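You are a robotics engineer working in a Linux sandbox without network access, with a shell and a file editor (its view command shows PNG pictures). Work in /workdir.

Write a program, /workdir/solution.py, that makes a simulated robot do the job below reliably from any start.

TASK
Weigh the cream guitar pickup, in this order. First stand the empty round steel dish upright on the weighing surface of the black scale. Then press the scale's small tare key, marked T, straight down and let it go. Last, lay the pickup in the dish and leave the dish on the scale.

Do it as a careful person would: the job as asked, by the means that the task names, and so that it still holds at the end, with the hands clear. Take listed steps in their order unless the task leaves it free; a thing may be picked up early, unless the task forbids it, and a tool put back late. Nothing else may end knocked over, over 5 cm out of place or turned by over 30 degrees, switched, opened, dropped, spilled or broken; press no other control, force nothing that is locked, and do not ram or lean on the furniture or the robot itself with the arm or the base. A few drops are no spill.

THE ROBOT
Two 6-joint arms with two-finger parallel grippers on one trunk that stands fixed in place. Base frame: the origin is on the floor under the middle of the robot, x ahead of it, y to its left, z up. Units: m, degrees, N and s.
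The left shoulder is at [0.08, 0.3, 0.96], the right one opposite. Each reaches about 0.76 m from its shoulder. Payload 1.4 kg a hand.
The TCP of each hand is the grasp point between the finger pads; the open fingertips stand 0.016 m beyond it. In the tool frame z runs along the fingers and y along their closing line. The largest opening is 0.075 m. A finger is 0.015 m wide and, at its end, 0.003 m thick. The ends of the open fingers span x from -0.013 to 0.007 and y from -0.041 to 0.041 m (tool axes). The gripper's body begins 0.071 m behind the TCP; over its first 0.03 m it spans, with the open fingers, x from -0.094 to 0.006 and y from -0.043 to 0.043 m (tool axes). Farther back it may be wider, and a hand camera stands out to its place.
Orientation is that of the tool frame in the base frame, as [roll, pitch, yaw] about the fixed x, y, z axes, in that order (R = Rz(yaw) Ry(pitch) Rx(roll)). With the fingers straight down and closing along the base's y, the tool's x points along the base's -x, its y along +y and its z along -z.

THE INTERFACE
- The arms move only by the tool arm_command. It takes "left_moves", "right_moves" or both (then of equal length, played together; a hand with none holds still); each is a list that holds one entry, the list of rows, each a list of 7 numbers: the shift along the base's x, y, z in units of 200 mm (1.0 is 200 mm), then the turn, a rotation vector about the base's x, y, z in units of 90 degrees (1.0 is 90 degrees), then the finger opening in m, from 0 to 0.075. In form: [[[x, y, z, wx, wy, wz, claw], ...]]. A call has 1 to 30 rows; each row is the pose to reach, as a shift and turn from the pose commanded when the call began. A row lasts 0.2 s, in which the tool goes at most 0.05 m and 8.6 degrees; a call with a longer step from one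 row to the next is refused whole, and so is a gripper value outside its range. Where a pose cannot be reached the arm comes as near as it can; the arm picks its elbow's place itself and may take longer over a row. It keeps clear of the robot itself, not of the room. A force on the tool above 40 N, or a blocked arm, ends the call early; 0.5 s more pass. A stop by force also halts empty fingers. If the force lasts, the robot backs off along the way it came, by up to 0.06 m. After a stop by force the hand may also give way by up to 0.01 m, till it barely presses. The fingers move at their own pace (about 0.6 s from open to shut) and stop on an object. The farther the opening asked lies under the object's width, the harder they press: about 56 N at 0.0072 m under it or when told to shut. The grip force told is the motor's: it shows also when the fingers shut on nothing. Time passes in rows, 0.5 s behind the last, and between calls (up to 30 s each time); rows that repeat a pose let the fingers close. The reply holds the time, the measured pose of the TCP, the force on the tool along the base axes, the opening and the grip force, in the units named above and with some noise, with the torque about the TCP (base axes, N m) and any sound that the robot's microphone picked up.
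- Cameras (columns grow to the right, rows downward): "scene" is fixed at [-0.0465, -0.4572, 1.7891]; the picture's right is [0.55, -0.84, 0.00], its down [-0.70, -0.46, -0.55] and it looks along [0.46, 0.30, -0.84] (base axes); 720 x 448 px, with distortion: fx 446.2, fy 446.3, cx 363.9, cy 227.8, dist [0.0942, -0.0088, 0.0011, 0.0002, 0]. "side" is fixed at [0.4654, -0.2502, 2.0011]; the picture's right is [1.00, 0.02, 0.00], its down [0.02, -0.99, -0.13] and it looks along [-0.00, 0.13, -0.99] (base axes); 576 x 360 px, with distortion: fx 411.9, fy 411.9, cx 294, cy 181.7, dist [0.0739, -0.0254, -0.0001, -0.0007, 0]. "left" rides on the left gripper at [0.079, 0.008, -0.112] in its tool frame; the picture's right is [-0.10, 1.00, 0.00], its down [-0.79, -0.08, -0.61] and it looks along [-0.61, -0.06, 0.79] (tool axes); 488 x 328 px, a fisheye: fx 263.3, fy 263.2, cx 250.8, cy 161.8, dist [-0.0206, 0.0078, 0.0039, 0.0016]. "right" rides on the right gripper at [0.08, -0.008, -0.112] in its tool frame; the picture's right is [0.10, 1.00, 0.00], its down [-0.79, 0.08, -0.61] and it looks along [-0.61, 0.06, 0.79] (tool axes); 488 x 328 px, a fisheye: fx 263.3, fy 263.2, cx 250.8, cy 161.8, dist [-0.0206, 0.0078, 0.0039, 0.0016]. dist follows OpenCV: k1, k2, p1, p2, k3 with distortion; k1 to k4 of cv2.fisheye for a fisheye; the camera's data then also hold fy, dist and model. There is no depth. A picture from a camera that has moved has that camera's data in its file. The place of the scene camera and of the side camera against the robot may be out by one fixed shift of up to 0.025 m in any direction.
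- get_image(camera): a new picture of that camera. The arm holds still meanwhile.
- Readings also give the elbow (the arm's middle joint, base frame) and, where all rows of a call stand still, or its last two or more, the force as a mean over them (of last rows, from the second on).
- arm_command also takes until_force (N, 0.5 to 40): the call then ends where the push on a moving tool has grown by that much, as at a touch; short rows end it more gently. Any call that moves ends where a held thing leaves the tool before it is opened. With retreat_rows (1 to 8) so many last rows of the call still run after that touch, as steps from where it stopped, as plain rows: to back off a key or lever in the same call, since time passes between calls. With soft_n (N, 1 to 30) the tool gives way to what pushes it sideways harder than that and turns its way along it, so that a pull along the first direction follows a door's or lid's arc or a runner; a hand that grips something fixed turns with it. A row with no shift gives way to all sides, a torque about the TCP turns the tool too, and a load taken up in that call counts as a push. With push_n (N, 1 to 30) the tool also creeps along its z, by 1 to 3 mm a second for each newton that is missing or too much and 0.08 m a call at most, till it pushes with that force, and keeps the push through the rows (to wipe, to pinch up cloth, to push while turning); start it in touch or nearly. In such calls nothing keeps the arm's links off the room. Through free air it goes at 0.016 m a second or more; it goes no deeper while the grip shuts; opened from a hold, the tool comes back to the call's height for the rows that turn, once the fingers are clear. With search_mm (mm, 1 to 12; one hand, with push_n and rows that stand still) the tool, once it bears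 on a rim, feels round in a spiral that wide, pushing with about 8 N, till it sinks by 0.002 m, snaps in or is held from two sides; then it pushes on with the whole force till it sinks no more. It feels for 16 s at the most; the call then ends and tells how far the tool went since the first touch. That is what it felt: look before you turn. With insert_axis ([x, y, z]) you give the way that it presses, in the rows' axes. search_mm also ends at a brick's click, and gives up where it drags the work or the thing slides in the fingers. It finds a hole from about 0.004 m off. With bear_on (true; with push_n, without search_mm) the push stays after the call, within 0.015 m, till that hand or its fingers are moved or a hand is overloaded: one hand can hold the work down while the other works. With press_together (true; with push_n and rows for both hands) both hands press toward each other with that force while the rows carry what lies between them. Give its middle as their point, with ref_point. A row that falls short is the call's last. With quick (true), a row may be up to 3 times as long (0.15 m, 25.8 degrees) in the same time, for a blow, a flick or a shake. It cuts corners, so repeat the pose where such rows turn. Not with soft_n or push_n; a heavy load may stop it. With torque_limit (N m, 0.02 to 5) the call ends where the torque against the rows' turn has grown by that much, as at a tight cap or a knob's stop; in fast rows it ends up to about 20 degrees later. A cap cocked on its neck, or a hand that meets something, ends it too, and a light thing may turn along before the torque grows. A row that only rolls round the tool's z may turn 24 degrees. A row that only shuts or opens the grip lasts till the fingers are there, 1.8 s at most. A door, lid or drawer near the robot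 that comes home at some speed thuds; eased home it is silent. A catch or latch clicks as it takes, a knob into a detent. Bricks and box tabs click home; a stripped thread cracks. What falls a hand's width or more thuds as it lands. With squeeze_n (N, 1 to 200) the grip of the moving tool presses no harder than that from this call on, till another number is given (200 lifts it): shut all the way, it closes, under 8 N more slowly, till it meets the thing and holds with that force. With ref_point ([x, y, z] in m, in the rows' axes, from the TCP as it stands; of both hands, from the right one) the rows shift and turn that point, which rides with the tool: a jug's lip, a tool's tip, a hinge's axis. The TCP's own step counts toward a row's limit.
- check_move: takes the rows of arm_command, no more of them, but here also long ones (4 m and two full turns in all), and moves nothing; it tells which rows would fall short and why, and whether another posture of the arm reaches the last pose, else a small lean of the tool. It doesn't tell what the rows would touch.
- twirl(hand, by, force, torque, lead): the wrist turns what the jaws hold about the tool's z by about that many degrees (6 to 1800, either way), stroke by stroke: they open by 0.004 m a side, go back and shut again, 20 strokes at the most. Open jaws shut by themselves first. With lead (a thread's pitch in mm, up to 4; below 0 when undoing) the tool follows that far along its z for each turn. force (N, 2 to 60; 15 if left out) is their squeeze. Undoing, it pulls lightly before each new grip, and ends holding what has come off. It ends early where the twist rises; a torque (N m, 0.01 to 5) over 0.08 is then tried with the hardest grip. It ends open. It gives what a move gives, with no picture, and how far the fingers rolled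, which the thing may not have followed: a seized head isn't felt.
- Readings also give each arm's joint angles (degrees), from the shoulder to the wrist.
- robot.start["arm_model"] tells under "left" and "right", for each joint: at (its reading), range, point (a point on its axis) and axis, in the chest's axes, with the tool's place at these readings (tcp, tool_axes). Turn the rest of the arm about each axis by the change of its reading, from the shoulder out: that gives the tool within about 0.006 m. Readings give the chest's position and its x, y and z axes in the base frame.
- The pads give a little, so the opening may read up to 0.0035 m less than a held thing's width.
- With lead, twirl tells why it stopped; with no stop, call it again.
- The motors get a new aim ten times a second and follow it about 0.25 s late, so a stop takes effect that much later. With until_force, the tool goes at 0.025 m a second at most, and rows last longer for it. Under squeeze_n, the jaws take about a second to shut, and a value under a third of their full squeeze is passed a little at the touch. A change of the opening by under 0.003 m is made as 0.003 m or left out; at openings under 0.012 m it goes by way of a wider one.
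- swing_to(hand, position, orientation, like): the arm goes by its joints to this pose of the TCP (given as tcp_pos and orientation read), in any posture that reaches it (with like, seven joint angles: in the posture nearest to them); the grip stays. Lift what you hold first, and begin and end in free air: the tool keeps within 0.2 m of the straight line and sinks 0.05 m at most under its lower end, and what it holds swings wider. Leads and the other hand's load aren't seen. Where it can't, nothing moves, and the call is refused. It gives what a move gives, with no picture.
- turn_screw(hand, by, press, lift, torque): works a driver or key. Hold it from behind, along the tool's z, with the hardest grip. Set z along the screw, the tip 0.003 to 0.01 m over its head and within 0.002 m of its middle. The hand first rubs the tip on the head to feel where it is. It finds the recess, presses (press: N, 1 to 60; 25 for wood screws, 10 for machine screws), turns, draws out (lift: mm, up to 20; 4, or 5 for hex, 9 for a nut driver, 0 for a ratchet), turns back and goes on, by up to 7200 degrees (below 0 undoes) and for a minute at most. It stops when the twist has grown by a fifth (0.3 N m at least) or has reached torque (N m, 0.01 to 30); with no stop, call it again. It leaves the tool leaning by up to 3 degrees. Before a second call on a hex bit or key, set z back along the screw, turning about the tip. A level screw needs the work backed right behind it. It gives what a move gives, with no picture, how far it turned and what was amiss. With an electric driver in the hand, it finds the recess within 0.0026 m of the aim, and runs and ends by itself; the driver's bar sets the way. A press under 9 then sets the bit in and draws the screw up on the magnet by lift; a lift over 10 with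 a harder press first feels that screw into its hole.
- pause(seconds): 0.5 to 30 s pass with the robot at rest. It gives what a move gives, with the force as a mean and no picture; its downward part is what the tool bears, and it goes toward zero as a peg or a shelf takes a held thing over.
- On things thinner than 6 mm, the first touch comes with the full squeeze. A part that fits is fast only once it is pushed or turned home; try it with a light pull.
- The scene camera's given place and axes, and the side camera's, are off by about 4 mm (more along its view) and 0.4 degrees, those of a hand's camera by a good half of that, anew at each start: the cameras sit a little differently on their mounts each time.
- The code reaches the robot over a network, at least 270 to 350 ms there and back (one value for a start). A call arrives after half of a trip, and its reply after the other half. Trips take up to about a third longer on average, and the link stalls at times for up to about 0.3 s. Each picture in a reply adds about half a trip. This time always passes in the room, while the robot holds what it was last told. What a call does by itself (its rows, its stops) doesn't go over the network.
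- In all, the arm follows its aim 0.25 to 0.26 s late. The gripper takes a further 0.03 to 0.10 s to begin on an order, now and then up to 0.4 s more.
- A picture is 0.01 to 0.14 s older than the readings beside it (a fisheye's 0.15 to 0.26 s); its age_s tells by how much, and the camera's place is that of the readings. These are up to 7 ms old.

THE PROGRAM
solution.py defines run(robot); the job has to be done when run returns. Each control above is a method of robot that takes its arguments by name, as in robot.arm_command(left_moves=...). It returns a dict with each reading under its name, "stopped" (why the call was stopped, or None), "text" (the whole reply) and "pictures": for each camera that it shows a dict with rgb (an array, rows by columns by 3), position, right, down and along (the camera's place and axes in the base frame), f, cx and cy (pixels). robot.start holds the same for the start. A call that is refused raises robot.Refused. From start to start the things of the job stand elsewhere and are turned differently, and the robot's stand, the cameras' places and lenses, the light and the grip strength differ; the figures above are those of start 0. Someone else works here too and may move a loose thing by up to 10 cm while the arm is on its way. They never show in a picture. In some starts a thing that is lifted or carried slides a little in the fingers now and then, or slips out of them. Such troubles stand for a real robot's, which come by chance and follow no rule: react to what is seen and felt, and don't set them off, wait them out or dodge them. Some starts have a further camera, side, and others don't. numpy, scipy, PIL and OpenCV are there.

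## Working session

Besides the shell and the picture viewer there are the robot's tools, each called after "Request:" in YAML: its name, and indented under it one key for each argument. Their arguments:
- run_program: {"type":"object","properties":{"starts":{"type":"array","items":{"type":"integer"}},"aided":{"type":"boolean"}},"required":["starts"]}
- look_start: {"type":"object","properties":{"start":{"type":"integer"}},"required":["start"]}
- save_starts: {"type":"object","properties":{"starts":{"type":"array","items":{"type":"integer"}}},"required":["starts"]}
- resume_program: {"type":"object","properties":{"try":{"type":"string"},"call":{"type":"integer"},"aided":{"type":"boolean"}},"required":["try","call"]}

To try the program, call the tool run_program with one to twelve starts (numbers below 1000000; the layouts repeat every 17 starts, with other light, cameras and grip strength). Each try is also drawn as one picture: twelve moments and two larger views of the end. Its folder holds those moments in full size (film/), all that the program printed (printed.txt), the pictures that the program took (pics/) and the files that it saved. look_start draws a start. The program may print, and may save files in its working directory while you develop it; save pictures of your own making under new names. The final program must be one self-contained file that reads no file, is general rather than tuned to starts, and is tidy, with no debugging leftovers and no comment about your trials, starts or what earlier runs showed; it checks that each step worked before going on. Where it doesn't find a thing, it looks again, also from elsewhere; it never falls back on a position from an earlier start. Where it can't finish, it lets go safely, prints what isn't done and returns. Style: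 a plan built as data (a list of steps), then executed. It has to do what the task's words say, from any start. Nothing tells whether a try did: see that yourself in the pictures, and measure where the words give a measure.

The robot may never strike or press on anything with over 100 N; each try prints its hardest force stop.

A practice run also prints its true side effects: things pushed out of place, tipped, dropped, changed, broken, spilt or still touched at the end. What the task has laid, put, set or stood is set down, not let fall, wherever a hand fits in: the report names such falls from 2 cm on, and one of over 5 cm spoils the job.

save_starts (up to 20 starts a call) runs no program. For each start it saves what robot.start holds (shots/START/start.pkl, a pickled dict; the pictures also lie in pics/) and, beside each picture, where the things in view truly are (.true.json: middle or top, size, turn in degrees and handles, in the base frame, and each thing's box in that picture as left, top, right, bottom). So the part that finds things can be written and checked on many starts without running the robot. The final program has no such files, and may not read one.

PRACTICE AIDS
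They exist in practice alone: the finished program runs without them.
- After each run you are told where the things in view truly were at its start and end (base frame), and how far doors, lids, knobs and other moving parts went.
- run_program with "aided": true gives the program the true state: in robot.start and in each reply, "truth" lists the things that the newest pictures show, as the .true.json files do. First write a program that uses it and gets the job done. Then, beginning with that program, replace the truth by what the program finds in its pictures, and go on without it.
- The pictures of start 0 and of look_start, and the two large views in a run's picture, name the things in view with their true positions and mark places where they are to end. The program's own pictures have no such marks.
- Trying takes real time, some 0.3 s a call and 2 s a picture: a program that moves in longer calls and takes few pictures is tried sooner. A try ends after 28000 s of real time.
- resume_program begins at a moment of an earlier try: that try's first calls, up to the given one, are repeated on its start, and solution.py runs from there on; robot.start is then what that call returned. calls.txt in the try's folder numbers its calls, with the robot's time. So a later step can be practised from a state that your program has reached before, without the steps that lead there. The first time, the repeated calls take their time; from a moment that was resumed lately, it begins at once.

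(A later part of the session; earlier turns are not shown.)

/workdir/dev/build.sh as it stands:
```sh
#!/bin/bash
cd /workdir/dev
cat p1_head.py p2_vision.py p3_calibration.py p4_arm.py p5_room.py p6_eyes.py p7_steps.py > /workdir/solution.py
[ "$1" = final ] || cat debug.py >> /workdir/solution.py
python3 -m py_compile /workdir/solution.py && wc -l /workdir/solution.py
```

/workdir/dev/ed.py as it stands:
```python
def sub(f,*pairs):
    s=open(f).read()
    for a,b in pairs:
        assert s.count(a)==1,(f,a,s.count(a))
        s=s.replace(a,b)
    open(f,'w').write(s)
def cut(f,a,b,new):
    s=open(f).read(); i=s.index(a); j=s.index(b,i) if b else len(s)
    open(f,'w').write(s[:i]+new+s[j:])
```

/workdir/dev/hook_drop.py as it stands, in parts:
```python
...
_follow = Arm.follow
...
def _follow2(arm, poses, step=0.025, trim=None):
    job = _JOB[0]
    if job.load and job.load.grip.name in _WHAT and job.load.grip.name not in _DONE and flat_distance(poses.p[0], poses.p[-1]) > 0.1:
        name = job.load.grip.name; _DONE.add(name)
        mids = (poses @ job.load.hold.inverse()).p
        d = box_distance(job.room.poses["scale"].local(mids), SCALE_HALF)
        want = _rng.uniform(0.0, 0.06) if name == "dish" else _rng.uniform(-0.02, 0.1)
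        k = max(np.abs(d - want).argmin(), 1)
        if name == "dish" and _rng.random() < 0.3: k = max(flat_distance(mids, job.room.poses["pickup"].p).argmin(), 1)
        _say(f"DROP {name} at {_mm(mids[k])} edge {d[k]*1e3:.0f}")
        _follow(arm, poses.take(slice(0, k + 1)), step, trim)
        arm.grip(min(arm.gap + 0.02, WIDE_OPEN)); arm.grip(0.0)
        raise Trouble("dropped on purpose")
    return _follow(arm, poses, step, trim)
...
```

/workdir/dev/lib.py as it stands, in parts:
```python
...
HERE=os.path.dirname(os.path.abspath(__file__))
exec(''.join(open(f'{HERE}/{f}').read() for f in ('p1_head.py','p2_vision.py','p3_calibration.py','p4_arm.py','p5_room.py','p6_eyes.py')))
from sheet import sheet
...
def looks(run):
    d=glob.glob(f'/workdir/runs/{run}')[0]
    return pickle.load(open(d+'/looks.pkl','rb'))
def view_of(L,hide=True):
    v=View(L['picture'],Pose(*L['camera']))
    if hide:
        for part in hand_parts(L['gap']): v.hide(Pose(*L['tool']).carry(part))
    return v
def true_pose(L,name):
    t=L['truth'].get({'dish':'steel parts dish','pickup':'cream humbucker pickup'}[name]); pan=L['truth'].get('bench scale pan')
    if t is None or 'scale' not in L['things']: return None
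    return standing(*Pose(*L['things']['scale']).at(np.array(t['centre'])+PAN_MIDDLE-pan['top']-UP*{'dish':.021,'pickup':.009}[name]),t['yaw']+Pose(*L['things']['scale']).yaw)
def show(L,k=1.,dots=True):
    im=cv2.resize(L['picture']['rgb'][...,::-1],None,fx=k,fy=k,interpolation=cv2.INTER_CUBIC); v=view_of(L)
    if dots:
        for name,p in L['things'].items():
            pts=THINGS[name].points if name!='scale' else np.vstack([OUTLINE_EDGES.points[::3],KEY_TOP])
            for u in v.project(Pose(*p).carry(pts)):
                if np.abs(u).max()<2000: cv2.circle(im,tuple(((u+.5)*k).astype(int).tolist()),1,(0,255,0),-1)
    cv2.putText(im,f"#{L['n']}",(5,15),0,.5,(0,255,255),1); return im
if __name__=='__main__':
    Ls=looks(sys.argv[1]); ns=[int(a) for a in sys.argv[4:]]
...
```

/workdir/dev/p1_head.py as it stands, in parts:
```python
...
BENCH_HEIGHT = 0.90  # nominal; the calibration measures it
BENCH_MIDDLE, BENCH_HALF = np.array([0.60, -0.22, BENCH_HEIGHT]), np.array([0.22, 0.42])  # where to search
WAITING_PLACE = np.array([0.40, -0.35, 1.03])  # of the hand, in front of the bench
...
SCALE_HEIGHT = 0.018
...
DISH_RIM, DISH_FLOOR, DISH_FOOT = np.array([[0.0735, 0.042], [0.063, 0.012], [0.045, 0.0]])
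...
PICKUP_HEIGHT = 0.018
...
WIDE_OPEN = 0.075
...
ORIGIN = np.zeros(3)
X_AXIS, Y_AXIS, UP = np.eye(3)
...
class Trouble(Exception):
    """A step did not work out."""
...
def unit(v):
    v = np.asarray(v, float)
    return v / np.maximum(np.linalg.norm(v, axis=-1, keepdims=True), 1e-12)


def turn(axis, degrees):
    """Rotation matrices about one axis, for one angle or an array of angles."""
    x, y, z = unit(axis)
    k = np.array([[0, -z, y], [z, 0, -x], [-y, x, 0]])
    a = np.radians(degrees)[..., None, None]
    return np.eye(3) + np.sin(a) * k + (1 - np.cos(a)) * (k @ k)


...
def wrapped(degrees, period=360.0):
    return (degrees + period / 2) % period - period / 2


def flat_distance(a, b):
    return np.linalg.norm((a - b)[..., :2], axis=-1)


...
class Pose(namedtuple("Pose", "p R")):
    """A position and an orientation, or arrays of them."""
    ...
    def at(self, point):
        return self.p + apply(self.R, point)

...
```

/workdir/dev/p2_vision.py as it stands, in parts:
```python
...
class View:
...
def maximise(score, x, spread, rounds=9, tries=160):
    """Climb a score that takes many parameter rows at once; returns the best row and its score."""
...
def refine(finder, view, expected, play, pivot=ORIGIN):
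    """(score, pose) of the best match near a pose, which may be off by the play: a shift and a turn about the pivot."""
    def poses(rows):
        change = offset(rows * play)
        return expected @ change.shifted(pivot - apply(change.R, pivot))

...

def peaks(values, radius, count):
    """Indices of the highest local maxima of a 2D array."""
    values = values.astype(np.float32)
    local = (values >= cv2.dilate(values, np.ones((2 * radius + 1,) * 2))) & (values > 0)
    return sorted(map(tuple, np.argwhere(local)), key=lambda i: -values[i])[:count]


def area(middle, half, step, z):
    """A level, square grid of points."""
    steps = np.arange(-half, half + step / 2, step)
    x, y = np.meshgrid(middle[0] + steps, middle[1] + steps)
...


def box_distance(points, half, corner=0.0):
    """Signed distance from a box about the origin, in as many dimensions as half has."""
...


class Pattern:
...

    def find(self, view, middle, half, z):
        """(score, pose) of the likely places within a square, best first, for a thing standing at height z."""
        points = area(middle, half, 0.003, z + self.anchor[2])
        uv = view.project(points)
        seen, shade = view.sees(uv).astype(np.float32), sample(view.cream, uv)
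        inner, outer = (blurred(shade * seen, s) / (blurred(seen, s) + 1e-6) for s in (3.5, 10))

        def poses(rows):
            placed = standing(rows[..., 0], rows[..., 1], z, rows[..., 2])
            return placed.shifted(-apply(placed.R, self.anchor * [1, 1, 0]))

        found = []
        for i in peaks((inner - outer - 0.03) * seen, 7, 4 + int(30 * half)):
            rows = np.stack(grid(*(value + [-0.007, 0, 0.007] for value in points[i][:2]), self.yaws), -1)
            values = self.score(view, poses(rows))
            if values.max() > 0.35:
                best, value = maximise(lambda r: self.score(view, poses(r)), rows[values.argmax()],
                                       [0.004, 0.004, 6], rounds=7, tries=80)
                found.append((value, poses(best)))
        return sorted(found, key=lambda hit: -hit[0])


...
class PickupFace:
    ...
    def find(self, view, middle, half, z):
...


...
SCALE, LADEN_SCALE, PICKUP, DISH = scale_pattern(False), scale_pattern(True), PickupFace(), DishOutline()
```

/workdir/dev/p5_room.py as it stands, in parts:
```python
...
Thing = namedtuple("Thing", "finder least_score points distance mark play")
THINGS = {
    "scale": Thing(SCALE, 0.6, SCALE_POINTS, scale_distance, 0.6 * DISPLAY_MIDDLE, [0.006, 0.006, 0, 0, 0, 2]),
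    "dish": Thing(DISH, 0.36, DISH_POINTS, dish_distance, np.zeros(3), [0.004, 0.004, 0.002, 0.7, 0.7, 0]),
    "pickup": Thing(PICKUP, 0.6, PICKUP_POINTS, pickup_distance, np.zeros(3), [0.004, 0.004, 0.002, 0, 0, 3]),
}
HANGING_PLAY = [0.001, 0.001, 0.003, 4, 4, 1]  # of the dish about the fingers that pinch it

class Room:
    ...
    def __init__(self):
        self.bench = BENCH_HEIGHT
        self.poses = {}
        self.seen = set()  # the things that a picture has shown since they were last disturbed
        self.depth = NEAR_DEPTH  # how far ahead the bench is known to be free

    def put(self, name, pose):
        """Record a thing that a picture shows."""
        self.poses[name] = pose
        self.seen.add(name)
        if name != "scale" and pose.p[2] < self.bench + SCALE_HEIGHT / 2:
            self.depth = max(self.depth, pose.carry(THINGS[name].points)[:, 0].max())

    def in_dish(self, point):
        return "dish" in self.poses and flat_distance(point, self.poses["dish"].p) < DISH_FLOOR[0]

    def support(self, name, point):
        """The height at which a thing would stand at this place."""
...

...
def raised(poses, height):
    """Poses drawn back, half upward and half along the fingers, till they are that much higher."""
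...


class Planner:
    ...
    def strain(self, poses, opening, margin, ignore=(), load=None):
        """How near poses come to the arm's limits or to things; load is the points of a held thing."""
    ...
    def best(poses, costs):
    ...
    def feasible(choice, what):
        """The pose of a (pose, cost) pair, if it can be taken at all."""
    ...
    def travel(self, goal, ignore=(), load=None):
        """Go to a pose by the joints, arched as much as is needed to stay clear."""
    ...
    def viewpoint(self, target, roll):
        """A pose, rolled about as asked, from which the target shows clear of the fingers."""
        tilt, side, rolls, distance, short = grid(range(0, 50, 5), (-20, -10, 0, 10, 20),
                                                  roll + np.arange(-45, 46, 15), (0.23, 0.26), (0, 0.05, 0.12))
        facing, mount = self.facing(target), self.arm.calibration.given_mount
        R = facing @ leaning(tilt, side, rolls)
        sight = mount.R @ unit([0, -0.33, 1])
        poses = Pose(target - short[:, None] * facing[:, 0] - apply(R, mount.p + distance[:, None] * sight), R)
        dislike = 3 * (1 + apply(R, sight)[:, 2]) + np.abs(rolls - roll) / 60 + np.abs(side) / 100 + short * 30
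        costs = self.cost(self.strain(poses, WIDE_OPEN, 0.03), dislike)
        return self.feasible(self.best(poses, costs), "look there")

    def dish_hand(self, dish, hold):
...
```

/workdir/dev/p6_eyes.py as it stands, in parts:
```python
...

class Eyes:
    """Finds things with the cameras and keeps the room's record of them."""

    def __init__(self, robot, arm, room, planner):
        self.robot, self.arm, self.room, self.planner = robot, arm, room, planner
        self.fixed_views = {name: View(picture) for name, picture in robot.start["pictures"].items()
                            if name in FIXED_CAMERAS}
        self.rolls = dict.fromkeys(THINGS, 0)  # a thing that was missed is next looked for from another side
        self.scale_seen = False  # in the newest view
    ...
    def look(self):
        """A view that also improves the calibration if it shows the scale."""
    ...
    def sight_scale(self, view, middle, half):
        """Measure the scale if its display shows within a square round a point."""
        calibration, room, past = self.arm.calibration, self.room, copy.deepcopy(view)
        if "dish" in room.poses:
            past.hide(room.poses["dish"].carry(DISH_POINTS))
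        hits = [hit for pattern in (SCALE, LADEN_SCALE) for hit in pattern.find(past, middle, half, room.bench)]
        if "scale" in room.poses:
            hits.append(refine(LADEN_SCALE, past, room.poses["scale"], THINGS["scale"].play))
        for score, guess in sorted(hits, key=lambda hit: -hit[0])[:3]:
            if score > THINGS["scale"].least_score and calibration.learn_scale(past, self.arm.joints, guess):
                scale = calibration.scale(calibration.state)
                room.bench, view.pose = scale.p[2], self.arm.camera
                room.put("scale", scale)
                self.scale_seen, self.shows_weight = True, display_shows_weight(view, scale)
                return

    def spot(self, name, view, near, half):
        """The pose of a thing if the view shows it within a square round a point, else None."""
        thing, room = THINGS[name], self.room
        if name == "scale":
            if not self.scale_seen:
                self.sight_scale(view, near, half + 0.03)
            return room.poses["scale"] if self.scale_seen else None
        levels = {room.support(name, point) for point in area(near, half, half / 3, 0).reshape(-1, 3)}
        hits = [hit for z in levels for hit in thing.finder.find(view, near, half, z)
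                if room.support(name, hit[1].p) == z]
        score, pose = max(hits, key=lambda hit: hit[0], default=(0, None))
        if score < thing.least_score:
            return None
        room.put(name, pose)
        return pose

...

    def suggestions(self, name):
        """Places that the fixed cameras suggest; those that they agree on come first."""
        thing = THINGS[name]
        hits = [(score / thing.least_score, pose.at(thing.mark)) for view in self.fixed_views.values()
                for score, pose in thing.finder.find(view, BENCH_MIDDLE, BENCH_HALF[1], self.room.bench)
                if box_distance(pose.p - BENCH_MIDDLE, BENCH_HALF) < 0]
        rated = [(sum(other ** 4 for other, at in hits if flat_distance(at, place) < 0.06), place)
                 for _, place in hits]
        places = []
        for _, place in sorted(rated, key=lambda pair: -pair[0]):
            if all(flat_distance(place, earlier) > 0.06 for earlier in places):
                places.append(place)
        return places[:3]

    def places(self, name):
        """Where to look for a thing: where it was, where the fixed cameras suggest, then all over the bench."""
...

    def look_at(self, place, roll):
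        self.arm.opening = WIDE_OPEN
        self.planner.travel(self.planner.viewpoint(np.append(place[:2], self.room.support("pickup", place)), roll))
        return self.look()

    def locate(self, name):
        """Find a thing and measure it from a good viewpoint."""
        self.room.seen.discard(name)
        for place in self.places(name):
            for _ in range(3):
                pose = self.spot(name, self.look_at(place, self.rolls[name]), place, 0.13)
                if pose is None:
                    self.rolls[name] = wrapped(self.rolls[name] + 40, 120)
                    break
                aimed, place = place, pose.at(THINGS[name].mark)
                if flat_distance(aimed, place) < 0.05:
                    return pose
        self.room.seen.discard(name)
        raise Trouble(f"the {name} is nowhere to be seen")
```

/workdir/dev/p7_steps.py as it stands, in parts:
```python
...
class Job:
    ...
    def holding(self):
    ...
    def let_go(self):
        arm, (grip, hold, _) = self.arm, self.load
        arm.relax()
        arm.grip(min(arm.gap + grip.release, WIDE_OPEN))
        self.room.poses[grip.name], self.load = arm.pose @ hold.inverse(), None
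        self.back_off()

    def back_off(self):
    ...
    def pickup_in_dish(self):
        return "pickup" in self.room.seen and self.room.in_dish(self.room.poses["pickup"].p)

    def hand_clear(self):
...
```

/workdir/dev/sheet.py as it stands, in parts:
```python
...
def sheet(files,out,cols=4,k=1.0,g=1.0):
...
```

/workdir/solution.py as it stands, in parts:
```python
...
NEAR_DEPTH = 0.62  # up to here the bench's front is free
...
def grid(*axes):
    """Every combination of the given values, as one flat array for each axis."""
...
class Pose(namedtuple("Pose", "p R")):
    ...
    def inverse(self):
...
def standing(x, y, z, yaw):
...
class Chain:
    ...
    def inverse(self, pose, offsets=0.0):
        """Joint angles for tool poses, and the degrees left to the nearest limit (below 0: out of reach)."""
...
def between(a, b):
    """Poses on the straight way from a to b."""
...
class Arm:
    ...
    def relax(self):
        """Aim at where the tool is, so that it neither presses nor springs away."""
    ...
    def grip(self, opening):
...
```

```bash
cd /workdir/dev; cat > /tmp/e4.py <<'EOF'
import sys; sys.path.insert(0,'/workdir/dev')
from ed import *
sub('p1_head.py',('''BENCH_MIDDLE, BENCH_HALF = np.array([0.60, -0.22, BENCH_HEIGHT]), np.array([0.22, 0.42])  # where to search''',
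'''BENCH_MIDDLE, BENCH_HALF = np.array([0.58, -0.22, BENCH_HEIGHT]), np.array([0.18, 0.42])  # the part within reach'''))
cut('p2_vision.py','''    def find(self, view, middle, half, z):
        """(score, pose) of the likely places within a square, best first, for a dish standing at height z."""''','''SCALE, LADEN_SCALE''','''    def find(self, view, middle, half, z, R=np.eye(3)):
        """(score, pose) of the likely places within a square, for a dish with its foot at height z."""
        def score(places, count=48):
            steep = flat_distance(places, view.pose.p) < 3.7 * (view.pose.p[2] - z - DISH_RIM[1])
            return steep * self.score(view, Pose(places, R), count)  # seen edge-on, any line would match

        points = area(middle, half, 0.003 if view.lens.fisheye else 0.005, z)
        peak_places = [points[i] for i in peaks(np.array([score(row, 24) for row in points]), 5, 4)]
        found = [maximise(lambda rows: score(place + rows * [1, 1, 0]), ORIGIN, [0.004] * 3, rounds=5, tries=60)
                 for place in peak_places]
        return [(value, Pose(place + shift * [1, 1, 0], R)) for place, (shift, value) in zip(peak_places, found)]

    def find_fallen(self, view, middle, half, z):
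        """Like find, for a dish that has slipped and now leans or lies on what it fell onto."""
        postures = [(np.eye(3), PICKUP_HEIGHT)] + [(turn(UP, yaw) @ turn(X_AXIS, tilt), DISH_FOOT[0] * np.radians(tilt))
                                                   for yaw in range(0, 360, 45) for tilt in (11, 19)]
        hits = best_first(hit for R, lift in postures for hit in self.find(view, middle, half, z + lift, R))
        refined = [refine(self, view, pose, [0.004, 0.004, 0.002, 3, 3, 0]) for _, pose in hits[:4]]
        return [(0.85 * score, pose) for score, pose in refined]  # with more freedom, more things match


''')
sub('p2_vision.py',
('''def peaks(values''','''def best_first(hits):
    return sorted(hits, key=lambda hit: -hit[0])


def peaks(values'''),
('''within a square, best first, for a thing''','''within a square, for a thing'''),
('''        return sorted(found, key=lambda hit: -hit[0])
''','''        return found
'''))
sub('p5_room.py',('''Thing(DISH, 0.36,''','''Thing(DISH, 0.43,'''),
('''HANGING_PLAY =''','''LENIENCE = 0.8  # this share of the least score is enough where a thing is known to be
HANGING_PLAY ='''),
('''        self.seen.add(name)
        if name != "scale" and pose.p[2] < self.bench + SCALE_HEIGHT / 2:
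''','''        self.seen.add(name)

    def free_up_to(self, name):
        """The bench is free as far back as a loose thing stands on it."""
        pose = self.poses[name]
        if name != "scale" and pose.p[2] < self.bench + SCALE_HEIGHT / 4:
'''),
('''        """A pose, rolled about as asked, from which the target shows clear of the fingers."""''',
'''        """The best tool pose, rolled about as asked, from which the target shows clear of the fingers; its cost."""'''),
('''        costs = self.cost(self.strain(poses, WIDE_OPEN, 0.03), dislike)
        return self.feasible(self.best(poses, costs), "look there")
''','''        return self.best(poses, self.cost(self.strain(poses, WIDE_OPEN, 0.03), dislike))
'''))
cut('p6_eyes.py','''    def spot(self''','''    def suggestions''','''    def choose(self, name, hits):
        """The pose of the best hit that is good enough, else None."""
        room = self.room
        for score, pose in best_first(hits):
            known = name in room.seen and flat_distance(pose.p, room.poses[name].p) < 0.015
            if within_reach(pose) and score > THINGS[name].least_score * (LENIENCE if known else 1):
                return pose
        return None

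    def spot(self, name, view, near, half):
        """The pose of a thing if the view shows it within a square round a point, else None."""
        room = self.room
        if name == "scale":
            if not self.scale_seen:
                self.sight_scale(view, near, half + 0.03)
            return room.poses["scale"] if self.scale_seen else None
        levels = {room.support(name, point) for point in area(near, half, half / 3, 0).reshape(-1, 3)}
        pose = self.choose(name, [hit for z in levels for hit in THINGS[name].finder.find(view, near, half, z)
                                  if room.support(name, hit[1].p) == z])
        if pose is None and name == "dish":
            pose = self.choose(name, DISH.find_fallen(view, near, half / 2, room.bench))
        return pose

    def measure(self, name, view, expected, play=None, pivot=ORIGIN):
        """The exact pose of a thing that should be at about the expected one."""
        thing = THINGS[name]
        score, pose = refine(thing.finder, view, expected, play or thing.play, pivot)
        if score < LENIENCE * thing.least_score:
            self.room.seen.discard(name)
            raise Trouble(f"the {name} is not where it was")
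        return pose

''')
sub('p6_eyes.py',
('''for score, guess in sorted(hits, key=lambda hit: -hit[0])[:3]:''','''for score, guess in best_first(hits)[:3]:'''),
('''                if box_distance(pose.p - BENCH_MIDDLE, BENCH_HALF) < 0]''','''                if within_reach(pose)]'''),
('''for _, place in sorted(rated, key=lambda pair: -pair[0]):''','''for _, place in best_first(rated):'''),
('''class Eyes:''','''def within_reach(pose):
    return box_distance(pose.p - BENCH_MIDDLE, BENCH_HALF) < 0


class Eyes:'''))
cut('p6_eyes.py','''    def look_at(self''',None,'''    def look_at(self, place, roll):
        """A view of a place, or None if the hand cannot get to see it."""
        pose, cost = self.planner.viewpoint(np.append(place[:2], self.room.support("pickup", place)), roll)
        if np.isinf(cost):
            return None
        self.arm.opening = WIDE_OPEN
        self.planner.travel(pose)
        return self.look()

    def locate(self, name):
        """Find a thing and measure it from a good viewpoint."""
        for place in self.places(name):
            for _ in range(3):
                view = self.look_at(place, self.rolls[name])
                pose = view and self.spot(name, view, place, 0.13)
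                if pose is None:
                    break
                self.room.put(name, pose)
                aimed, place = place, pose.at(THINGS[name].mark)
                if flat_distance(aimed, place) < 0.05:
                    self.room.free_up_to(name)
                    return pose
            self.room.seen.discard(name)
            self.rolls[name] = wrapped(self.rolls[name] + 40, 120)
        raise Trouble(f"the {name} is nowhere to be seen")
''')
sub('p7_steps.py',('''        return "pickup" in self.room.seen and self.room.in_dish(self.room.poses["pickup"].p)
''','''        room, pickup = self.room, self.room.poses.get("pickup")
        return "pickup" in room.seen and room.in_dish(pickup.p) and pickup.p[2] > room.poses["dish"].p[2]
'''))
EOF
python3 /tmp/e4.py; cat > t_fall.py <<'EOF'
from lib import *
from multiprocessing import Pool
def one(run):
    out=[]
    for L in looks(run)[:int(sys.argv[1])]:
        if 'scale' not in L['things']: continue
        tp=true_pose(L,'dish')
        if tp is None or L['gap']<.07: continue
        v=view_of(L); z0=L['things']['scale'][0][2]
        d=v.pose.R@unit([0,-.33,1]); mid=v.pose.p+d*(v.pose.p[2]-z0)/max(-d[2],.3)
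        if v.pose.p[2]>1.2: continue
        t=L['truth']['steel parts dish']
        upset=t.get('tilt',0)>3 or (abs(tp.p[2]-z0)>.008 and flat_distance(tp.p,L['things']['scale'][0])>.06)
        near=flat_distance(mid,tp.p)<.06
        t0=time.time(); hits=[h for h in best_first(DISH.find_fallen(v,mid,.065,z0)) if within_reach(h[1])]; dt=time.time()-t0
        if not hits: continue
        s,p=hits[0]; e=p.at(UP*.021)-tp.at(UP*.021)
        st=max([h[0] for h in DISH.find(v,mid,.13,z0) if within_reach(h[1])],default=0)
        out.append((upset,near,s,st,p.tilt,t.get('tilt',0),e*1e3,run,L['n'],dt))
    return out
if __name__=='__main__':
    runs=[os.path.basename(r) for pat in sys.argv[2:] for r in sorted(glob.glob('/workdir/runs/'+pat))]
    R=sum(Pool(2).map(one,runs),[])
    print('upset & near'); 
    for r in R:
        if r[0] and r[1]: print('  %.2f standing %.2f tilt %.0f/%.0f'%r[2:6],r[6].round(),r[7],r[8],'%.1fs'%r[9])
    print('false')
    for r in sorted([r for r in R if np.linalg.norm(r[6])>30],key=lambda r:-r[2])[:12]: print('  %.2f standing %.2f tilt %.0f/%.0f'%r[2:6],r[6].round(),r[7],r[8])
EOF
time python3 t_fall.py 24 '017*' '016_start12*'
```

```text
upset & near
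  0.55 standing 0.37 tilt 1/0 [-5. -1.  2.] 017_start131 39 1.0s
  0.53 standing 0.31 tilt 0/0 [-5. -1.  2.] 017_start131 45 1.0s
  0.55 standing 0.34 tilt 1/0 [ 1. -1.  1.] 017_start131 50 1.6s
  0.56 standing 0.42 tilt 0/0 [ 0. -1.  2.] 017_start131 56 1.1s
  0.55 standing 0.37 tilt 1/0 [-1. -2.  1.] 017_start131 60 1.3s
  0.55 standing 0.40 tilt 1/0 [-1. -2.  3.] 017_start131 64 1.3s
  0.55 standing 0.40 tilt 1/0 [-0. -1.  2.] 017_start131 68 1.0s
  0.54 standing 0.39 tilt 2/0 [-0. -1.  2.] 017_start131 72 1.0s
  0.57 standing 0.39 tilt 0/0 [-0. -5. -0.] 017_start133 46 1.1s
  0.58 standing 0.42 tilt 1/0 [ 1. -1. -2.] 017_start133 48 0.9s
false
  0.64 standing 0.35 tilt 28/0 [118.  76.   0.] 017_start133 50
  0.61 standing 0.35 tilt 29/0 [111.   9.   0.] 017_start133 40
  0.56 standing 0.29 tilt 32/20 [  27. -231.    3.] 017_start137 44
  0.53 standing 0.24 tilt 28/0 [  16. -179.   -3.] 016_start121 54
  0.51 standing 0.38 tilt 18/0 [ -54. -200.   -3.] 016_start121 61
  0.50 standing 0.51 tilt 32/0 [ 76. 152.  14.] 017_start129 11
  0.49 standing 0.25 tilt 32/0 [  26. -249.   -1.] 017_start131 52
  0.48 standing 0.27 tilt 19/0 [   3. -265.  -12.] 016_start125 84
  0.48 standing 0.57 tilt 22/0 [177.  75.  12.] 017_start123 32
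  0.48 standing 0.37 tilt 25/0 [ 167. -238.   -1.] 016_start125 67
  0.47 standing 0.33 tilt 17/20 [34. 20.  0.] 017_start129 42
  0.47 standing 0.20 tilt 18/0 [ 98. 217.  14.] 016_start125 16
real	1m23.320s
user	2m29.974s
sys	0m0.341s
```

```bash
cd /workdir/dev; python3 - <<'EOF'
from lib import *
ims=[]
for run,ns in (('017_start129',(33,38)),('017_start137',None)):
    Ls=looks(run)
    if ns is None: 
        Ls=[L for L in Ls if L['truth']['steel parts dish'].get('tilt',0)>10 and L['gap']>.07][:4]
    else: Ls=[L for L in Ls if L['n'] in ns]
    for L in Ls:
        print(run,L['n'],L['truth']['steel parts dish'],np.array(L['things']['dish'][0]),L['camera'][0])
        ims.append(show(L,.85,False))
sheet(ims,'/workdir/view/s.png',3)
EOF
```

```text
017_start129 33 {'name': 'steel parts dish', 'centre': [0.594, -0.218, 0.934], 'size': [0.15, 0.146, 0.042], 'yaw': -176.0, 'tilt': 20, 'foot_top_z': [0.888, 0.981]} [ 0.59 -0.21  0.96] [ 0.41 -0.25  1.1 ]
017_start129 38 {'name': 'steel parts dish', 'centre': [0.594, -0.218, 0.934], 'size': [0.15, 0.146, 0.042], 'yaw': -176.0, 'tilt': 20, 'foot_top_z': [0.888, 0.981]} [ 0.59 -0.21  0.96] [ 0.43 -0.31  1.15]
017_start137 31 {'name': 'steel parts dish', 'centre': [0.611, -0.087, 0.934], 'size': [0.15, 0.146, 0.042], 'yaw': 24.0, 'tilt': 20, 'foot_top_z': [0.881, 0.987]} [ 0.62 -0.06  0.96] [ 0.41 -0.16  1.11]
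017_start137 36 {'name': 'steel parts dish', 'centre': [0.611, -0.087, 0.934], 'size': [0.15, 0.146, 0.042], 'yaw': 24.0, 'tilt': 20, 'foot_top_z': [0.881, 0.987]} [ 0.62 -0.06  0.96] [ 0.45 -0.21  1.12]
017_start137 38 {'name': 'steel parts dish', 'centre': [0.611, -0.087, 0.934], 'size': [0.15, 0.146, 0.042], 'yaw': 24.0, 'tilt': 20, 'foot_top_z': [0.881, 0.987]} [ 0.62 -0.06  0.96] [ 0.36 -0.01  1.11]
017_start137 40 {'name': 'steel parts dish', 'centre': [0.611, -0.087, 0.934], 'size': [0.15, 0.146, 0.042], 'yaw': 24.0, 'tilt': 20, 'foot_top_z': [0.881, 0.987]} [ 0.62 -0.06  0.96] [ 0.32 -0.54  1.08]
```

View /workdir/view/s.png

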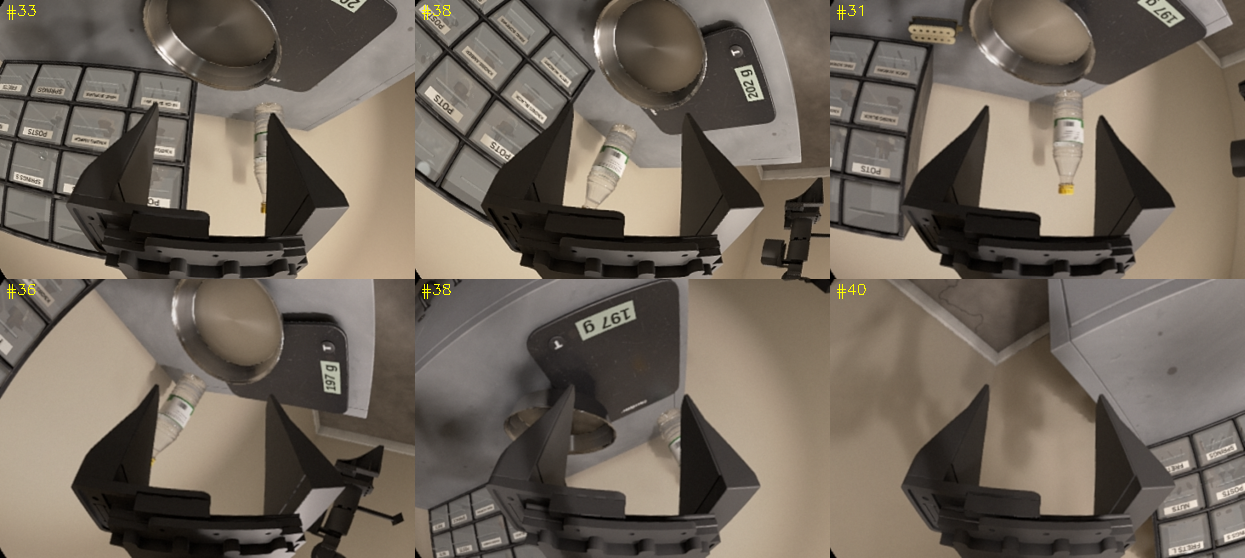

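```bash
cd /workdir/dev; cat > /tmp/e5.py <<'EOF'
import sys; sys.path.insert(0,'/workdir/dev')
from ed import *
cut('p2_vision.py','''    def find(self, view, middle, half, z, R=np.eye(3)):''','''SCALE, LADEN_SCALE''','''    def find(self, view, middle, half, z, R=np.eye(3)):
        """(score, pose) of the likely places within a square, for a dish with its foot at height z."""
        def score(places, count=48):
            eye = (view.pose.p - places) @ R
            steep = flat_distance(eye, ORIGIN) < 3.7 * (eye[..., 2] - DISH_RIM[1])  # edge-on, any line would match
            return steep * self.score(view, Pose(places, R), count)

        points = area(middle, half, 0.003 if view.lens.fisheye else 0.005, z)
        found = []
        for i in peaks(np.array([score(row, 24) for row in points]), 5, 4):
            best, value = maximise(lambda rows: score(np.insert(rows, 2, z, axis=1)), points[i][:2], [0.004, 0.004],
                                   rounds=5, tries=60)
            found.append((value, Pose(np.append(best, z), R)))
        return found

    def find_fallen(self, view, middle, half, z):
        """Like find, for a dish that has slipped and now leans or lies on what it fell onto."""
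        postures = [(turn(UP, yaw) @ turn(X_AXIS, tilt), DISH_FOOT[0] * np.radians(tilt))
                    for yaw, tilt in zip(*grid(range(0, 360, 30), (11, 19)))] + [(np.eye(3), PICKUP_HEIGHT)]
        hits = best_first(hit for R, lift in postures for hit in self.find(view, middle, half, z + lift, R))
        refined = [refine(self, view, pose, [0.003, 0.003, 0.002, 2, 2, 0]) for _, pose in hits[:4]]
        return [(0.85 * score, pose) for score, pose in refined]  # with more freedom, more things match


''')
sub('p5_room.py',('''        self.depth = NEAR_DEPTH''','''        self.dropped = {}  # where things have slipped out of the fingers
        self.depth = NEAR_DEPTH'''))
sub('p6_eyes.py',('''        if pose is None and name == "dish":
            pose = self.choose(name, DISH.find_fallen(view, near, half / 2, room.bench))
''','''        if pose is None and name == "dish" and name in room.dropped:
            pose = self.choose(name, DISH.find_fallen(view, room.dropped[name], 0.06, room.bench))
'''))
sub('p7_steps.py',('''        arm, (grip, hold, _) = self.arm, self.load
        arm.relax()
        arm.grip(min(arm.gap + grip.release, WIDE_OPEN))
        self.room.poses[grip.name], self.load = arm.pose @ hold.inverse(), None
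        self.back_off()
''','''        arm, room, (grip, hold, _) = self.arm, self.room, self.load
        thing = arm.pose @ hold.inverse()
        room.poses[grip.name] = standing(*thing.p[:2], room.support(grip.name, thing.p), thing.yaw)
        if not self.holding():
            room.dropped[grip.name] = thing.p
        self.load = None
        arm.relax()
        arm.grip(min(arm.gap + grip.release, WIDE_OPEN))
        self.back_off()
'''))
sub('hook_drop.py',('''arm.grip(min(arm.gap + 0.02, WIDE_OPEN)); arm.grip(0.0)''','''arm.grip(min(arm.gap + 0.02, WIDE_OPEN)); _follow(arm, between(arm.goal, raised(arm.goal, 0.015)), 0.012, np.zeros(6)); arm.grip(0.0)'''))
EOF
python3 /tmp/e5.py; ./build.sh; cat hook_drop.py >> ../solution.py; echo '_WHAT = ("dish",)' >> ../solution.py
cat > /workdir/dev/brief.sh <<'EOF'
#!/bin/bash
# brief.sh RUNGLOB [from-pattern]
for r in /workdir/runs/$1; do echo "--- $(basename $r)"; awk -v p="${2:-.}" '$0~p{f=1} f' $r/dbg.txt | grep -E "^(SPOT|MEASURE|DROP|GRASP|Traceback|  File|[A-Za-z]*Error)|^== (survey|move_dish|press_key|move_pickup) TROUBLE" | grep -v "SPOT scale" | sed -E 's/ vs expected.*ERR/ ERR/; s/ yaw -?[0-9.]+//; s/Grip\(name=.pickup., //; s/, least_gap.*//' | cut -c1-130; done
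EOF
chmod +x brief.sh
```

```text
1456 /workdir/solution.py
```

Request:
run_program:
  starts: [137,129,133,131]
  aided: true

```text
start 137: the program ran to its end; ended at 220 s after 100 calls; force stops 0; side effects: none; picture: runs/018_start137/film.png
truly, at the start (base frame, m): steel parts dish middle [0.636, -0.367, 0.921], turned -14.0 degrees; bench scale pan top [0.608, 0.016, 0.918], turned -90.0 degrees; bench scale tare button middle [0.504, -0.039, 0.919], slid to -0.0 (shut 0.0, open 0.002); cream humbucker pickup middle [0.687, -0.21, 0.909], turned 98.0 degrees; parts dish top [0.636, -0.367, 0.914], turned -14.0 degrees; bench scale middle [0.59, 0.016, 0.909], turned -90.0 degrees
truly, at the end (base frame, m): steel parts dish middle [0.611, 0.021, 0.939], turned 35.0 degrees; bench scale pan top [0.608, 0.016, 0.918], turned -90.0 degrees; bench scale tare button middle [0.504, -0.039, 0.919], slid to -0.0 (shut 0.0, open 0.002); cream humbucker pickup middle [0.621, 0.028, 0.941], turned 121.0 degrees; parts dish top [0.611, 0.021, 0.932], turned 35.0 degrees; bench scale middle [0.59, 0.016, 0.909], turned -90.0 degrees; amber control knob middle [0.795, -0.362, 0.993], turned -180.0 degrees; third second parts cabinet drawer middle [0.813, -0.361, 1.002], slid to 0.0 (shut 0.0, open 0.125); second second parts cabinet drawer middle [0.813, -0.361, 1.075], slid to 0.0 (shut 0.0, open 0.125); third left parts cabinet drawer middle [0.813, -0.264, 1.002], slid to 0.0 (shut 0.0, open 0.125); second left parts cabinet drawer middle [0.813, -0.264, 1.075], slid to 0.0 (shut 0.0, open 0.125); bottom second parts cabinet drawer middle [0.813, -0.361, 0.929], slid to 0.0 (shut 0.0, open 0.125); third third parts cabinet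 drawer middle [0.813, -0.458, 1.002], slid to 0.0 (shut 0.0, open 0.125); second third parts cabinet drawer middle [0.813, -0.458, 1.075], slid to 0.0 (shut 0.0, open 0.125); top second parts cabinet drawer middle [0.813, -0.361, 1.148], slid to 0.0 (shut 0.0, open 0.125); bottom left parts cabinet drawer middle [0.813, -0.264, 0.929], slid to 0.0 (shut 0.0, open 0.125)
truly, parts that move: bench scale tare button slides from 0 (shut) to 2 (open) mm: -0 at the start, -0 to 2 on the way, -0 at the end; third second parts cabinet drawer slides from 0 (shut) to 125 (open) mm: 0 at the start, 0 to 0 on the way, 0 at the end; second second parts cabinet drawer slides from 0 (shut) to 125 (open) mm: 0 at the start, 0 to 0 on the way, 0 at the end; third left parts cabinet drawer slides from 0 (shut) to 125 (open) mm: 0 at the start, 0 to 0 on the way, 0 at the end; second left parts cabinet drawer slides from 0 (shut) to 125 (open) mm: 0 at the start, 0 to 0 on the way, 0 at the end; bottom second parts cabinet drawer slides from 0 (shut) to 125 (open) mm: 0 at the start, 0 to 0 on the way, 0 at the end; third third parts cabinet drawer slides from 0 (shut) to 125 (open) mm: 0 at the start, 0 to 0 on the way, 0 at the end; bottom left parts cabinet drawer slides from 0 (shut) to 125 (open) mm: 0 at the start, 0 to 0 on the way, 0 at the end
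Trying to stand the dish on the scale: dropped on purpose.
Done: the pickup lies in the dish on the tared scale.

start 129: the program ran to its end; ended at 211 s after 97 calls; force stops 0; side effects: none; picture: runs/018_start129/film.png
truly, at the start (base frame, m): steel parts dish middle [0.568, -0.487, 0.921], turned 156.0 degrees; bench scale pan top [0.608, -0.116, 0.918], turned -90.0 degrees; bench scale tare button middle [0.504, -0.171, 0.919], slid to -0.0 (shut 0.0, open 0.002); cream humbucker pickup middle [0.535, -0.326, 0.909], turned 26.0 degrees; parts dish top [0.568, -0.487, 0.914], turned 156.0 degrees
truly, at the end (base frame, m): steel parts dish middle [0.604, -0.109, 0.939], turned -149.0 degrees; bench scale pan top [0.608, -0.116, 0.918], turned -90.0 degrees; bench scale tare button middle [0.504, -0.171, 0.919], slid to -0.0 (shut 0.0, open 0.002); cream humbucker pickup middle [0.608, -0.105, 0.941], turned 20.0 degrees; parts dish top [0.604, -0.109, 0.932], turned -149.0 degrees; bench scale middle [0.59, -0.116, 0.909], turned -90.0 degrees; amber control knob middle [0.795, -0.362, 0.993], turned -180.0 degrees; potentiometer middle [0.794, -0.362, 1.073], turned 180.0 degrees; potentiometer middle [0.794, -0.265, 1.073], turned 180.0 degrees; black control knob middle [0.794, -0.265, 0.993], turned -180.0 degrees; third second parts cabinet drawer middle [0.813, -0.361, 1.002], slid to 0.0 (shut 0.0, open 0.125); second second parts cabinet drawer middle [0.813, -0.361, 1.075], slid to 0.0 (shut 0.0, open 0.125); spare bridge post middle [0.8, -0.459, 0.995], turned -171.0 degrees; third left parts cabinet drawer middle [0.813, -0.264, 1.002], slid to 0.0 (shut 0.0, open 0.125); second left parts cabinet drawer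 middle [0.813, -0.264, 1.075], slid to 0.0 (shut 0.0, open 0.125); bottom second parts cabinet drawer middle [0.813, -0.361, 0.929], slid to 0.0 (shut 0.0, open 0.125)
truly, parts that move: bench scale tare button slides from 0 (shut) to 2 (open) mm: -0 at the start, -0 to 2 on the way, -0 at the end; third second parts cabinet drawer slides from 0 (shut) to 125 (open) mm: 0 at the start, 0 to 0 on the way, 0 at the end; second second parts cabinet drawer slides from 0 (shut) to 125 (open) mm: 0 at the start, 0 to 0 on the way, 0 at the end; third left parts cabinet drawer slides from 0 (shut) to 125 (open) mm: 0 at the start, 0 to 0 on the way, 0 at the end; second left parts cabinet drawer slides from 0 (shut) to 125 (open) mm: 0 at the start, 0 to 0 on the way, 0 at the end; bottom second parts cabinet drawer slides from 0 (shut) to 125 (open) mm: 0 at the start, 0 to 0 on the way, 0 at the end; bottom left parts cabinet drawer slides from 0 (shut) to 125 (open) mm: 0 at the start, 0 to 0 on the way, 0 at the end; top left parts cabinet drawer slides from 0 (shut) to 125 (open) mm: 0 at the start, 0 to 0 on the way, 0 at the end
Trying to stand the dish on the scale: dropped on purpose.
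Done: the pickup lies in the dish on the tared scale.

start 133: the program ran to its end; ended at 250 s after 119 calls; force stops 0; side effects: none; picture: runs/018_start133/film.png
truly, at the start (base frame, m): steel parts dish middle [0.628, -0.487, 0.921], turned 10.0 degrees; bench scale pan top [0.608, -0.062, 0.918], turned -90.0 degrees; bench scale tare button middle [0.504, -0.117, 0.919], slid to -0.0 (shut 0.0, open 0.002); cream humbucker pickup middle [0.628, -0.232, 0.909], turned -87.0 degrees; parts dish top [0.628, -0.487, 0.914], turned 10.0 degrees; bench scale middle [0.59, -0.062, 0.909], turned -90.0 degrees
truly, at the end (base frame, m): steel parts dish middle [0.606, -0.062, 0.939], turned 44.0 degrees; bench scale pan top [0.608, -0.062, 0.918], turned -90.0 degrees; bench scale tare button middle [0.504, -0.117, 0.919], slid to -0.0 (shut 0.0, open 0.002); cream humbucker pickup middle [0.614, -0.06, 0.941], turned -67.0 degrees; parts dish top [0.606, -0.062, 0.932], turned 44.0 degrees; bench scale middle [0.59, -0.062, 0.909], turned -90.0 degrees; potentiometer middle [0.794, -0.362, 1.073], turned 180.0 degrees; amber control knob middle [0.795, -0.362, 0.993], turned -180.0 degrees; potentiometer middle [0.794, -0.265, 1.073], turned 180.0 degrees; black control knob middle [0.794, -0.265, 0.993], turned -180.0 degrees; third second parts cabinet drawer middle [0.813, -0.361, 1.002], slid to 0.0 (shut 0.0, open 0.125); second second parts cabinet drawer middle [0.813, -0.361, 1.075], slid to 0.0 (shut 0.0, open 0.125); third left parts cabinet drawer middle [0.813, -0.264, 1.002], slid to 0.0 (shut 0.0, open 0.125); second left parts cabinet drawer middle [0.813, -0.264, 1.075], slid to 0.0 (shut 0.0, open 0.125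); bottom second parts cabinet drawer middle [0.813, -0.361, 0.929], slid to 0.0 (shut 0.0, open 0.125); third third parts cabinet drawer middle [0.813, -0.458, 1.002], slid to 0.0 (shut 0.0, open 0.125)
truly, parts that move: bench scale tare button slides from 0 (shut) to 2 (open) mm: -0 at the start, -0 to 2 on the way, -0 at the end; third second parts cabinet drawer slides from 0 (shut) to 125 (open) mm: 0 at the start, 0 to 0 on the way, 0 at the end; second second parts cabinet drawer slides from 0 (shut) to 125 (open) mm: 0 at the start, 0 to 0 on the way, 0 at the end; third left parts cabinet drawer slides from 0 (shut) to 125 (open) mm: 0 at the start, 0 to 0 on the way, 0 at the end; second left parts cabinet drawer slides from 0 (shut) to 125 (open) mm: 0 at the start, 0 to 0 on the way, 0 at the end; bottom second parts cabinet drawer slides from 0 (shut) to 125 (open) mm: 0 at the start, 0 to 0 on the way, 0 at the end; third third parts cabinet drawer slides from 0 (shut) to 125 (open) mm: 0 at the start, 0 to 0 on the way, 0 at the end; bottom left parts cabinet drawer slides from 0 (shut) to 125 (open) mm: 0 at the start, 0 to 0 on the way, 0 at the end
Trying to stand the dish on the scale: dropped on purpose.
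Trying to lay the pickup in the dish: the move ended early: stopped in row 6 (right hand): the held thing left the tool; the commanded pose is now the measured one.
Done: the pickup lies in the dish on the tared scale.

start 131: the program ran to its end; ended at 229 s after 102 calls; force stops 0; side effects: none; picture: runs/018_start131/film.png
truly, at the start (base frame, m): steel parts dish middle [0.612, -0.409, 0.921], turned 99.0 degrees; bench scale pan top [0.608, 0.031, 0.918], turned -90.0 degrees; bench scale tare button middle [0.504, -0.024, 0.919], slid to -0.0 (shut 0.0, open 0.002); cream humbucker pickup middle [0.586, -0.236, 0.909], turned -18.0 degrees; parts dish top [0.612, -0.409, 0.914], turned 99.0 degrees; bench scale middle [0.59, 0.031, 0.909], turned -90.0 degrees
truly, at the end (base frame, m): steel parts dish middle [0.61, 0.034, 0.939], turned 168.0 degrees; bench scale pan top [0.608, 0.031, 0.918], turned -90.0 degrees; bench scale tare button middle [0.504, -0.024, 0.919], slid to -0.0 (shut 0.0, open 0.002); cream humbucker pickup middle [0.61, 0.032, 0.941], turned 30.0 degrees; parts dish top [0.61, 0.034, 0.932], turned 168.0 degrees; bench scale middle [0.59, 0.031, 0.909], turned -90.0 degrees; potentiometer middle [0.794, -0.362, 1.073], turned 180.0 degrees; amber control knob middle [0.795, -0.362, 0.993], turned -180.0 degrees; potentiometer middle [0.794, -0.265, 1.073], turned 180.0 degrees; black control knob middle [0.794, -0.265, 0.993], turned -180.0 degrees; third second parts cabinet drawer middle [0.813, -0.361, 1.002], slid to 0.0 (shut 0.0, open 0.125); second second parts cabinet drawer middle [0.813, -0.361, 1.075], slid to 0.0 (shut 0.0, open 0.125); spare bridge post middle [0.8, -0.459, 0.995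], turned -171.0 degrees; third left parts cabinet drawer middle [0.813, -0.264, 1.002], slid to 0.0 (shut 0.0, open 0.125); second left parts cabinet drawer middle [0.813, -0.264, 1.075], slid to 0.0 (shut 0.0, open 0.125); bottom second parts cabinet drawer middle [0.813, -0.361, 0.929], slid to 0.0 (shut 0.0, open 0.125)
truly, parts that move: bench scale tare button slides from 0 (shut) to 2 (open) mm: -0 at the start, -0 to 2 on the way, -0 at the end; third second parts cabinet drawer slides from 0 (shut) to 125 (open) mm: 0 at the start, 0 to 0 on the way, 0 at the end; second second parts cabinet drawer slides from 0 (shut) to 125 (open) mm: 0 at the start, 0 to 0 on the way, 0 at the end; third left parts cabinet drawer slides from 0 (shut) to 125 (open) mm: 0 at the start, 0 to 0 on the way, 0 at the end; second left parts cabinet drawer slides from 0 (shut) to 125 (open) mm: 0 at the start, 0 to 0 on the way, 0 at the end; bottom second parts cabinet drawer slides from 0 (shut) to 125 (open) mm: 0 at the start, 0 to 0 on the way, 0 at the end; bottom left parts cabinet drawer slides from 0 (shut) to 125 (open) mm: 0 at the start, 0 to 0 on the way, 0 at the end; top left parts cabinet drawer slides from 0 (shut) to 125 (open) mm: 0 at the start, 0 to 0 on the way, 0 at the end
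Trying to stand the dish on the scale: dropped on purpose.
Done: the pickup lies in the dish on the tared scale.
```

```bash
cd /workdir/dev; ./brief.sh '018*' DROP; ./build.sh; cat hook_drop.py >> ../solution.py; echo '_WHAT = ("pickup",)' >> ../solution.py
```

```text
--- 018_start129
DROP dish at [ 580.  -199.1  937.3] edge 0
== move_dish TROUBLE dropped on purpose
SPOT dish [ 582.2 -204.5  914.8] -0.3 score 0.59 ERR [0.5 0.3 0.9] true tilt 22
MEASURE #36 dish score 0.60 [ 580.2 -209.1  915.9] tilt 20.7 ERR [-1.1 -4.4  2.1] true tilt 22
MEASURE #43 dish score 0.67 [ 575.  -218.1  935. ] tilt 21.0 ERR [-1.5 -4.2  2.2] true tilt 21
MEASURE #46 dish score 0.63 [ 590.7 -113.4  936.8] tilt 0.3 ERR [-1.  -4.2  3.4] true tilt 1
SPOT dish [ 589.  -108.2  916.4] 0.0 score 0.61 ERR [-0.7 -1.   0. ] true tilt 0
SPOT pickup [ 520.5 -326.7  899.6] 26.5 score 0.94 ERR [ 0.8 -2.5  0. ] true tilt 0
GRASP cost 0.7 opening=0.058
MEASURE #74 pickup score 0.83 [ 518.9 -327.5  901.2] tilt 0.0 ERR [-0.7 -3.4  1.4] true tilt 0
MEASURE #82 dish score 0.62 [ 589.8 -103.4  920.2] tilt 2.4 ERR [-0.1  3.7  2.4] true tilt 0
SPOT dish [ 588.  -108.   917.8] 0.0 score 0.57 ERR [-1.1 -0.7  0. ] true tilt 0
SPOT pickup [ 594.5 -101.9  931.8] 20.3 score 0.90 ERR [1.4 1.4 0. ] true tilt 0
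--- 018_start131
DROP dish at [ 606.9 -241.2  940.6] edge 181
== move_dish TROUBLE dropped on purpose
SPOT dish [ 605.5 -242.7  920.6] 0.0 score 0.63 ERR [-5.1 -1.7  0.1] true tilt 0
MEASURE #36 dish score 0.61 [ 605.  -239.7  921.1] tilt 0.2 ERR [-5.3  1.2  0.5] true tilt 0
MEASURE #43 dish score 0.59 [ 602.  -233.1  935.7] tilt 3.3 ERR [-5.4  2.4  0.1] true tilt 4
MEASURE #48 dish score 0.65 [611.5  25.2 942.5] tilt 0.7 ERR [-2.8 -0.6  4. ] true tilt 2
SPOT dish [613.7  24.6 920.5] 0.0 score 0.55 ERR [ 1.4 -3.5  0. ] true tilt 0
SPOT pickup [ 584.7 -243.   902.9] 162.1 score 0.89 ERR [-2.8 -2.5  0. ] true tilt 0
GRASP cost 2.0 opening=0.058
MEASURE #77 pickup score 0.85 [ 583.2 -241.3  902.2] tilt 0.0 ERR [-4.3 -0.7 -0.7] true tilt 0
MEASURE #85 dish score 0.55 [612.9  26.9 921.6] tilt 1.1 ERR [ 1.3 -3.4  0.6] true tilt 0
SPOT dish [614.3  27.  921.9] 0.0 score 0.47 ERR [ 3.1 -3.1  0. ] true tilt 0
SPOT pickup [614.4  29.7 935.9] 30.5 score 0.87 ERR [ 3.3  0.8 -0.1] true tilt 0
--- 018_start133
DROP dish at [ 597.1 -162.6  940. ] edge 19
== move_dish TROUBLE dropped on purpose
SPOT dish [ 595.5 -168.5  920.1] -0.0 score 0.65 ERR [-2.8 -2.   1.8] true tilt 0
MEASURE #36 dish score 0.60 [ 597.  -164.6  920.4] tilt 0.7 ERR [-1.3  2.1  2.1] true tilt 0
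MEASURE #44 dish score 0.61 [ 592.5 -163.6  935.2] tilt 2.9 ERR [-1.6  2.5  1.9] true tilt 4
MEASURE #48 dish score 0.59 [593.  -60.  940.7] tilt 0.3 ERR [-2.8  1.7  3.4] true tilt 1
SPOT dish [590.9 -62.  918.3] 0.0 score 0.58 ERR [ 1.1 -3.3  0. ] true tilt 0
SPOT pickup [ 611.6 -232.2  901.4] 91.7 score 0.86 ERR [-0.4 -3.   0. ] true tilt 0
GRASP cost 1.4 opening=0.075
MEASURE #83 pickup score 0.85 [ 605.2 -229.9  903.5] tilt 0.0 ERR [-6.7 -0.7  2.1] true tilt 0
== move_pickup TROUBLE the move ended early: stopped in row 6 (right hand): the held thing left the tool; the commanded pose is no
SPOT pickup [ 598.8 -232.8  901.4] 91.6 score 0.88 ERR [-0.3 -3.   0. ] true tilt 0
GRASP cost 1.4 opening=0.075
MEASURE #98 pickup score 0.85 [ 593.  -231.   902.8] tilt 0.0 ERR [-6.1 -1.1  1.3] true tilt 0
MEASURE #106 dish score 0.67 [591.  -54.8 919.8] tilt 2.9 ERR [2.3 1.5 0.3] true tilt 0
SPOT dish [590.4 -60.5 919.4] 0.0 score 0.51 ERR [ 2.4 -3.7  0. ] true tilt 0
SPOT pickup [598.9 -51.9 933.4] 113.8 score 0.86 ERR [3.  2.9 0. ] true tilt 0
--- 018_start137
DROP dish at [606.1 -73.7 941.4] edge 14
== move_dish TROUBLE dropped on purpose
SPOT dish [598.3 -73.1 917.1] 0.0 score 0.66 ERR [-4.1 -2.4  1.6] true tilt 19
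MEASURE #36 dish score 0.67 [598.  -70.3 918.9] tilt 19.7 ERR [-4.3 -0.   3.2] true tilt 19
MEASURE #46 dish score 0.68 [591.2 -68.  932.1] tilt 17.1 ERR [-4.8 -1.6  1.7] true tilt 17
MEASURE #49 dish score 0.63 [598.3  26.1 938.8] tilt 1.2 ERR [-5.4 -1.3  3.3] true tilt 2
SPOT dish [607.4  26.8 920.4] 0.0 score 0.54 ERR [ 0.5 -2.6  0. ] true tilt 0
SPOT pickup [ 682.4 -203.8  903.7] 98.6 score 0.67 ERR [-0.8 -2.9  0. ] true tilt 0
GRASP cost 1.8 opening=0.075
MEASURE #77 pickup score 0.77 [ 680.5 -204.8  904.6] tilt 0.0 ERR [-2.7 -3.9  0.9] true tilt 0
MEASURE #87 dish score 0.60 [610.6  32.2 918.9] tilt 0.5 ERR [ 4.4  2.4 -2.9] true tilt 0
SPOT dish [606.1  25.5 922.1] 0.0 score 0.48 ERR [-0.3 -3.6  0. ] true tilt 0
SPOT pickup [619.3  38.3 936.1] 120.6 score 0.84 ERR [ 3.5  1.4 -0.1] true tilt 0
1456 /workdir/solution.py
```

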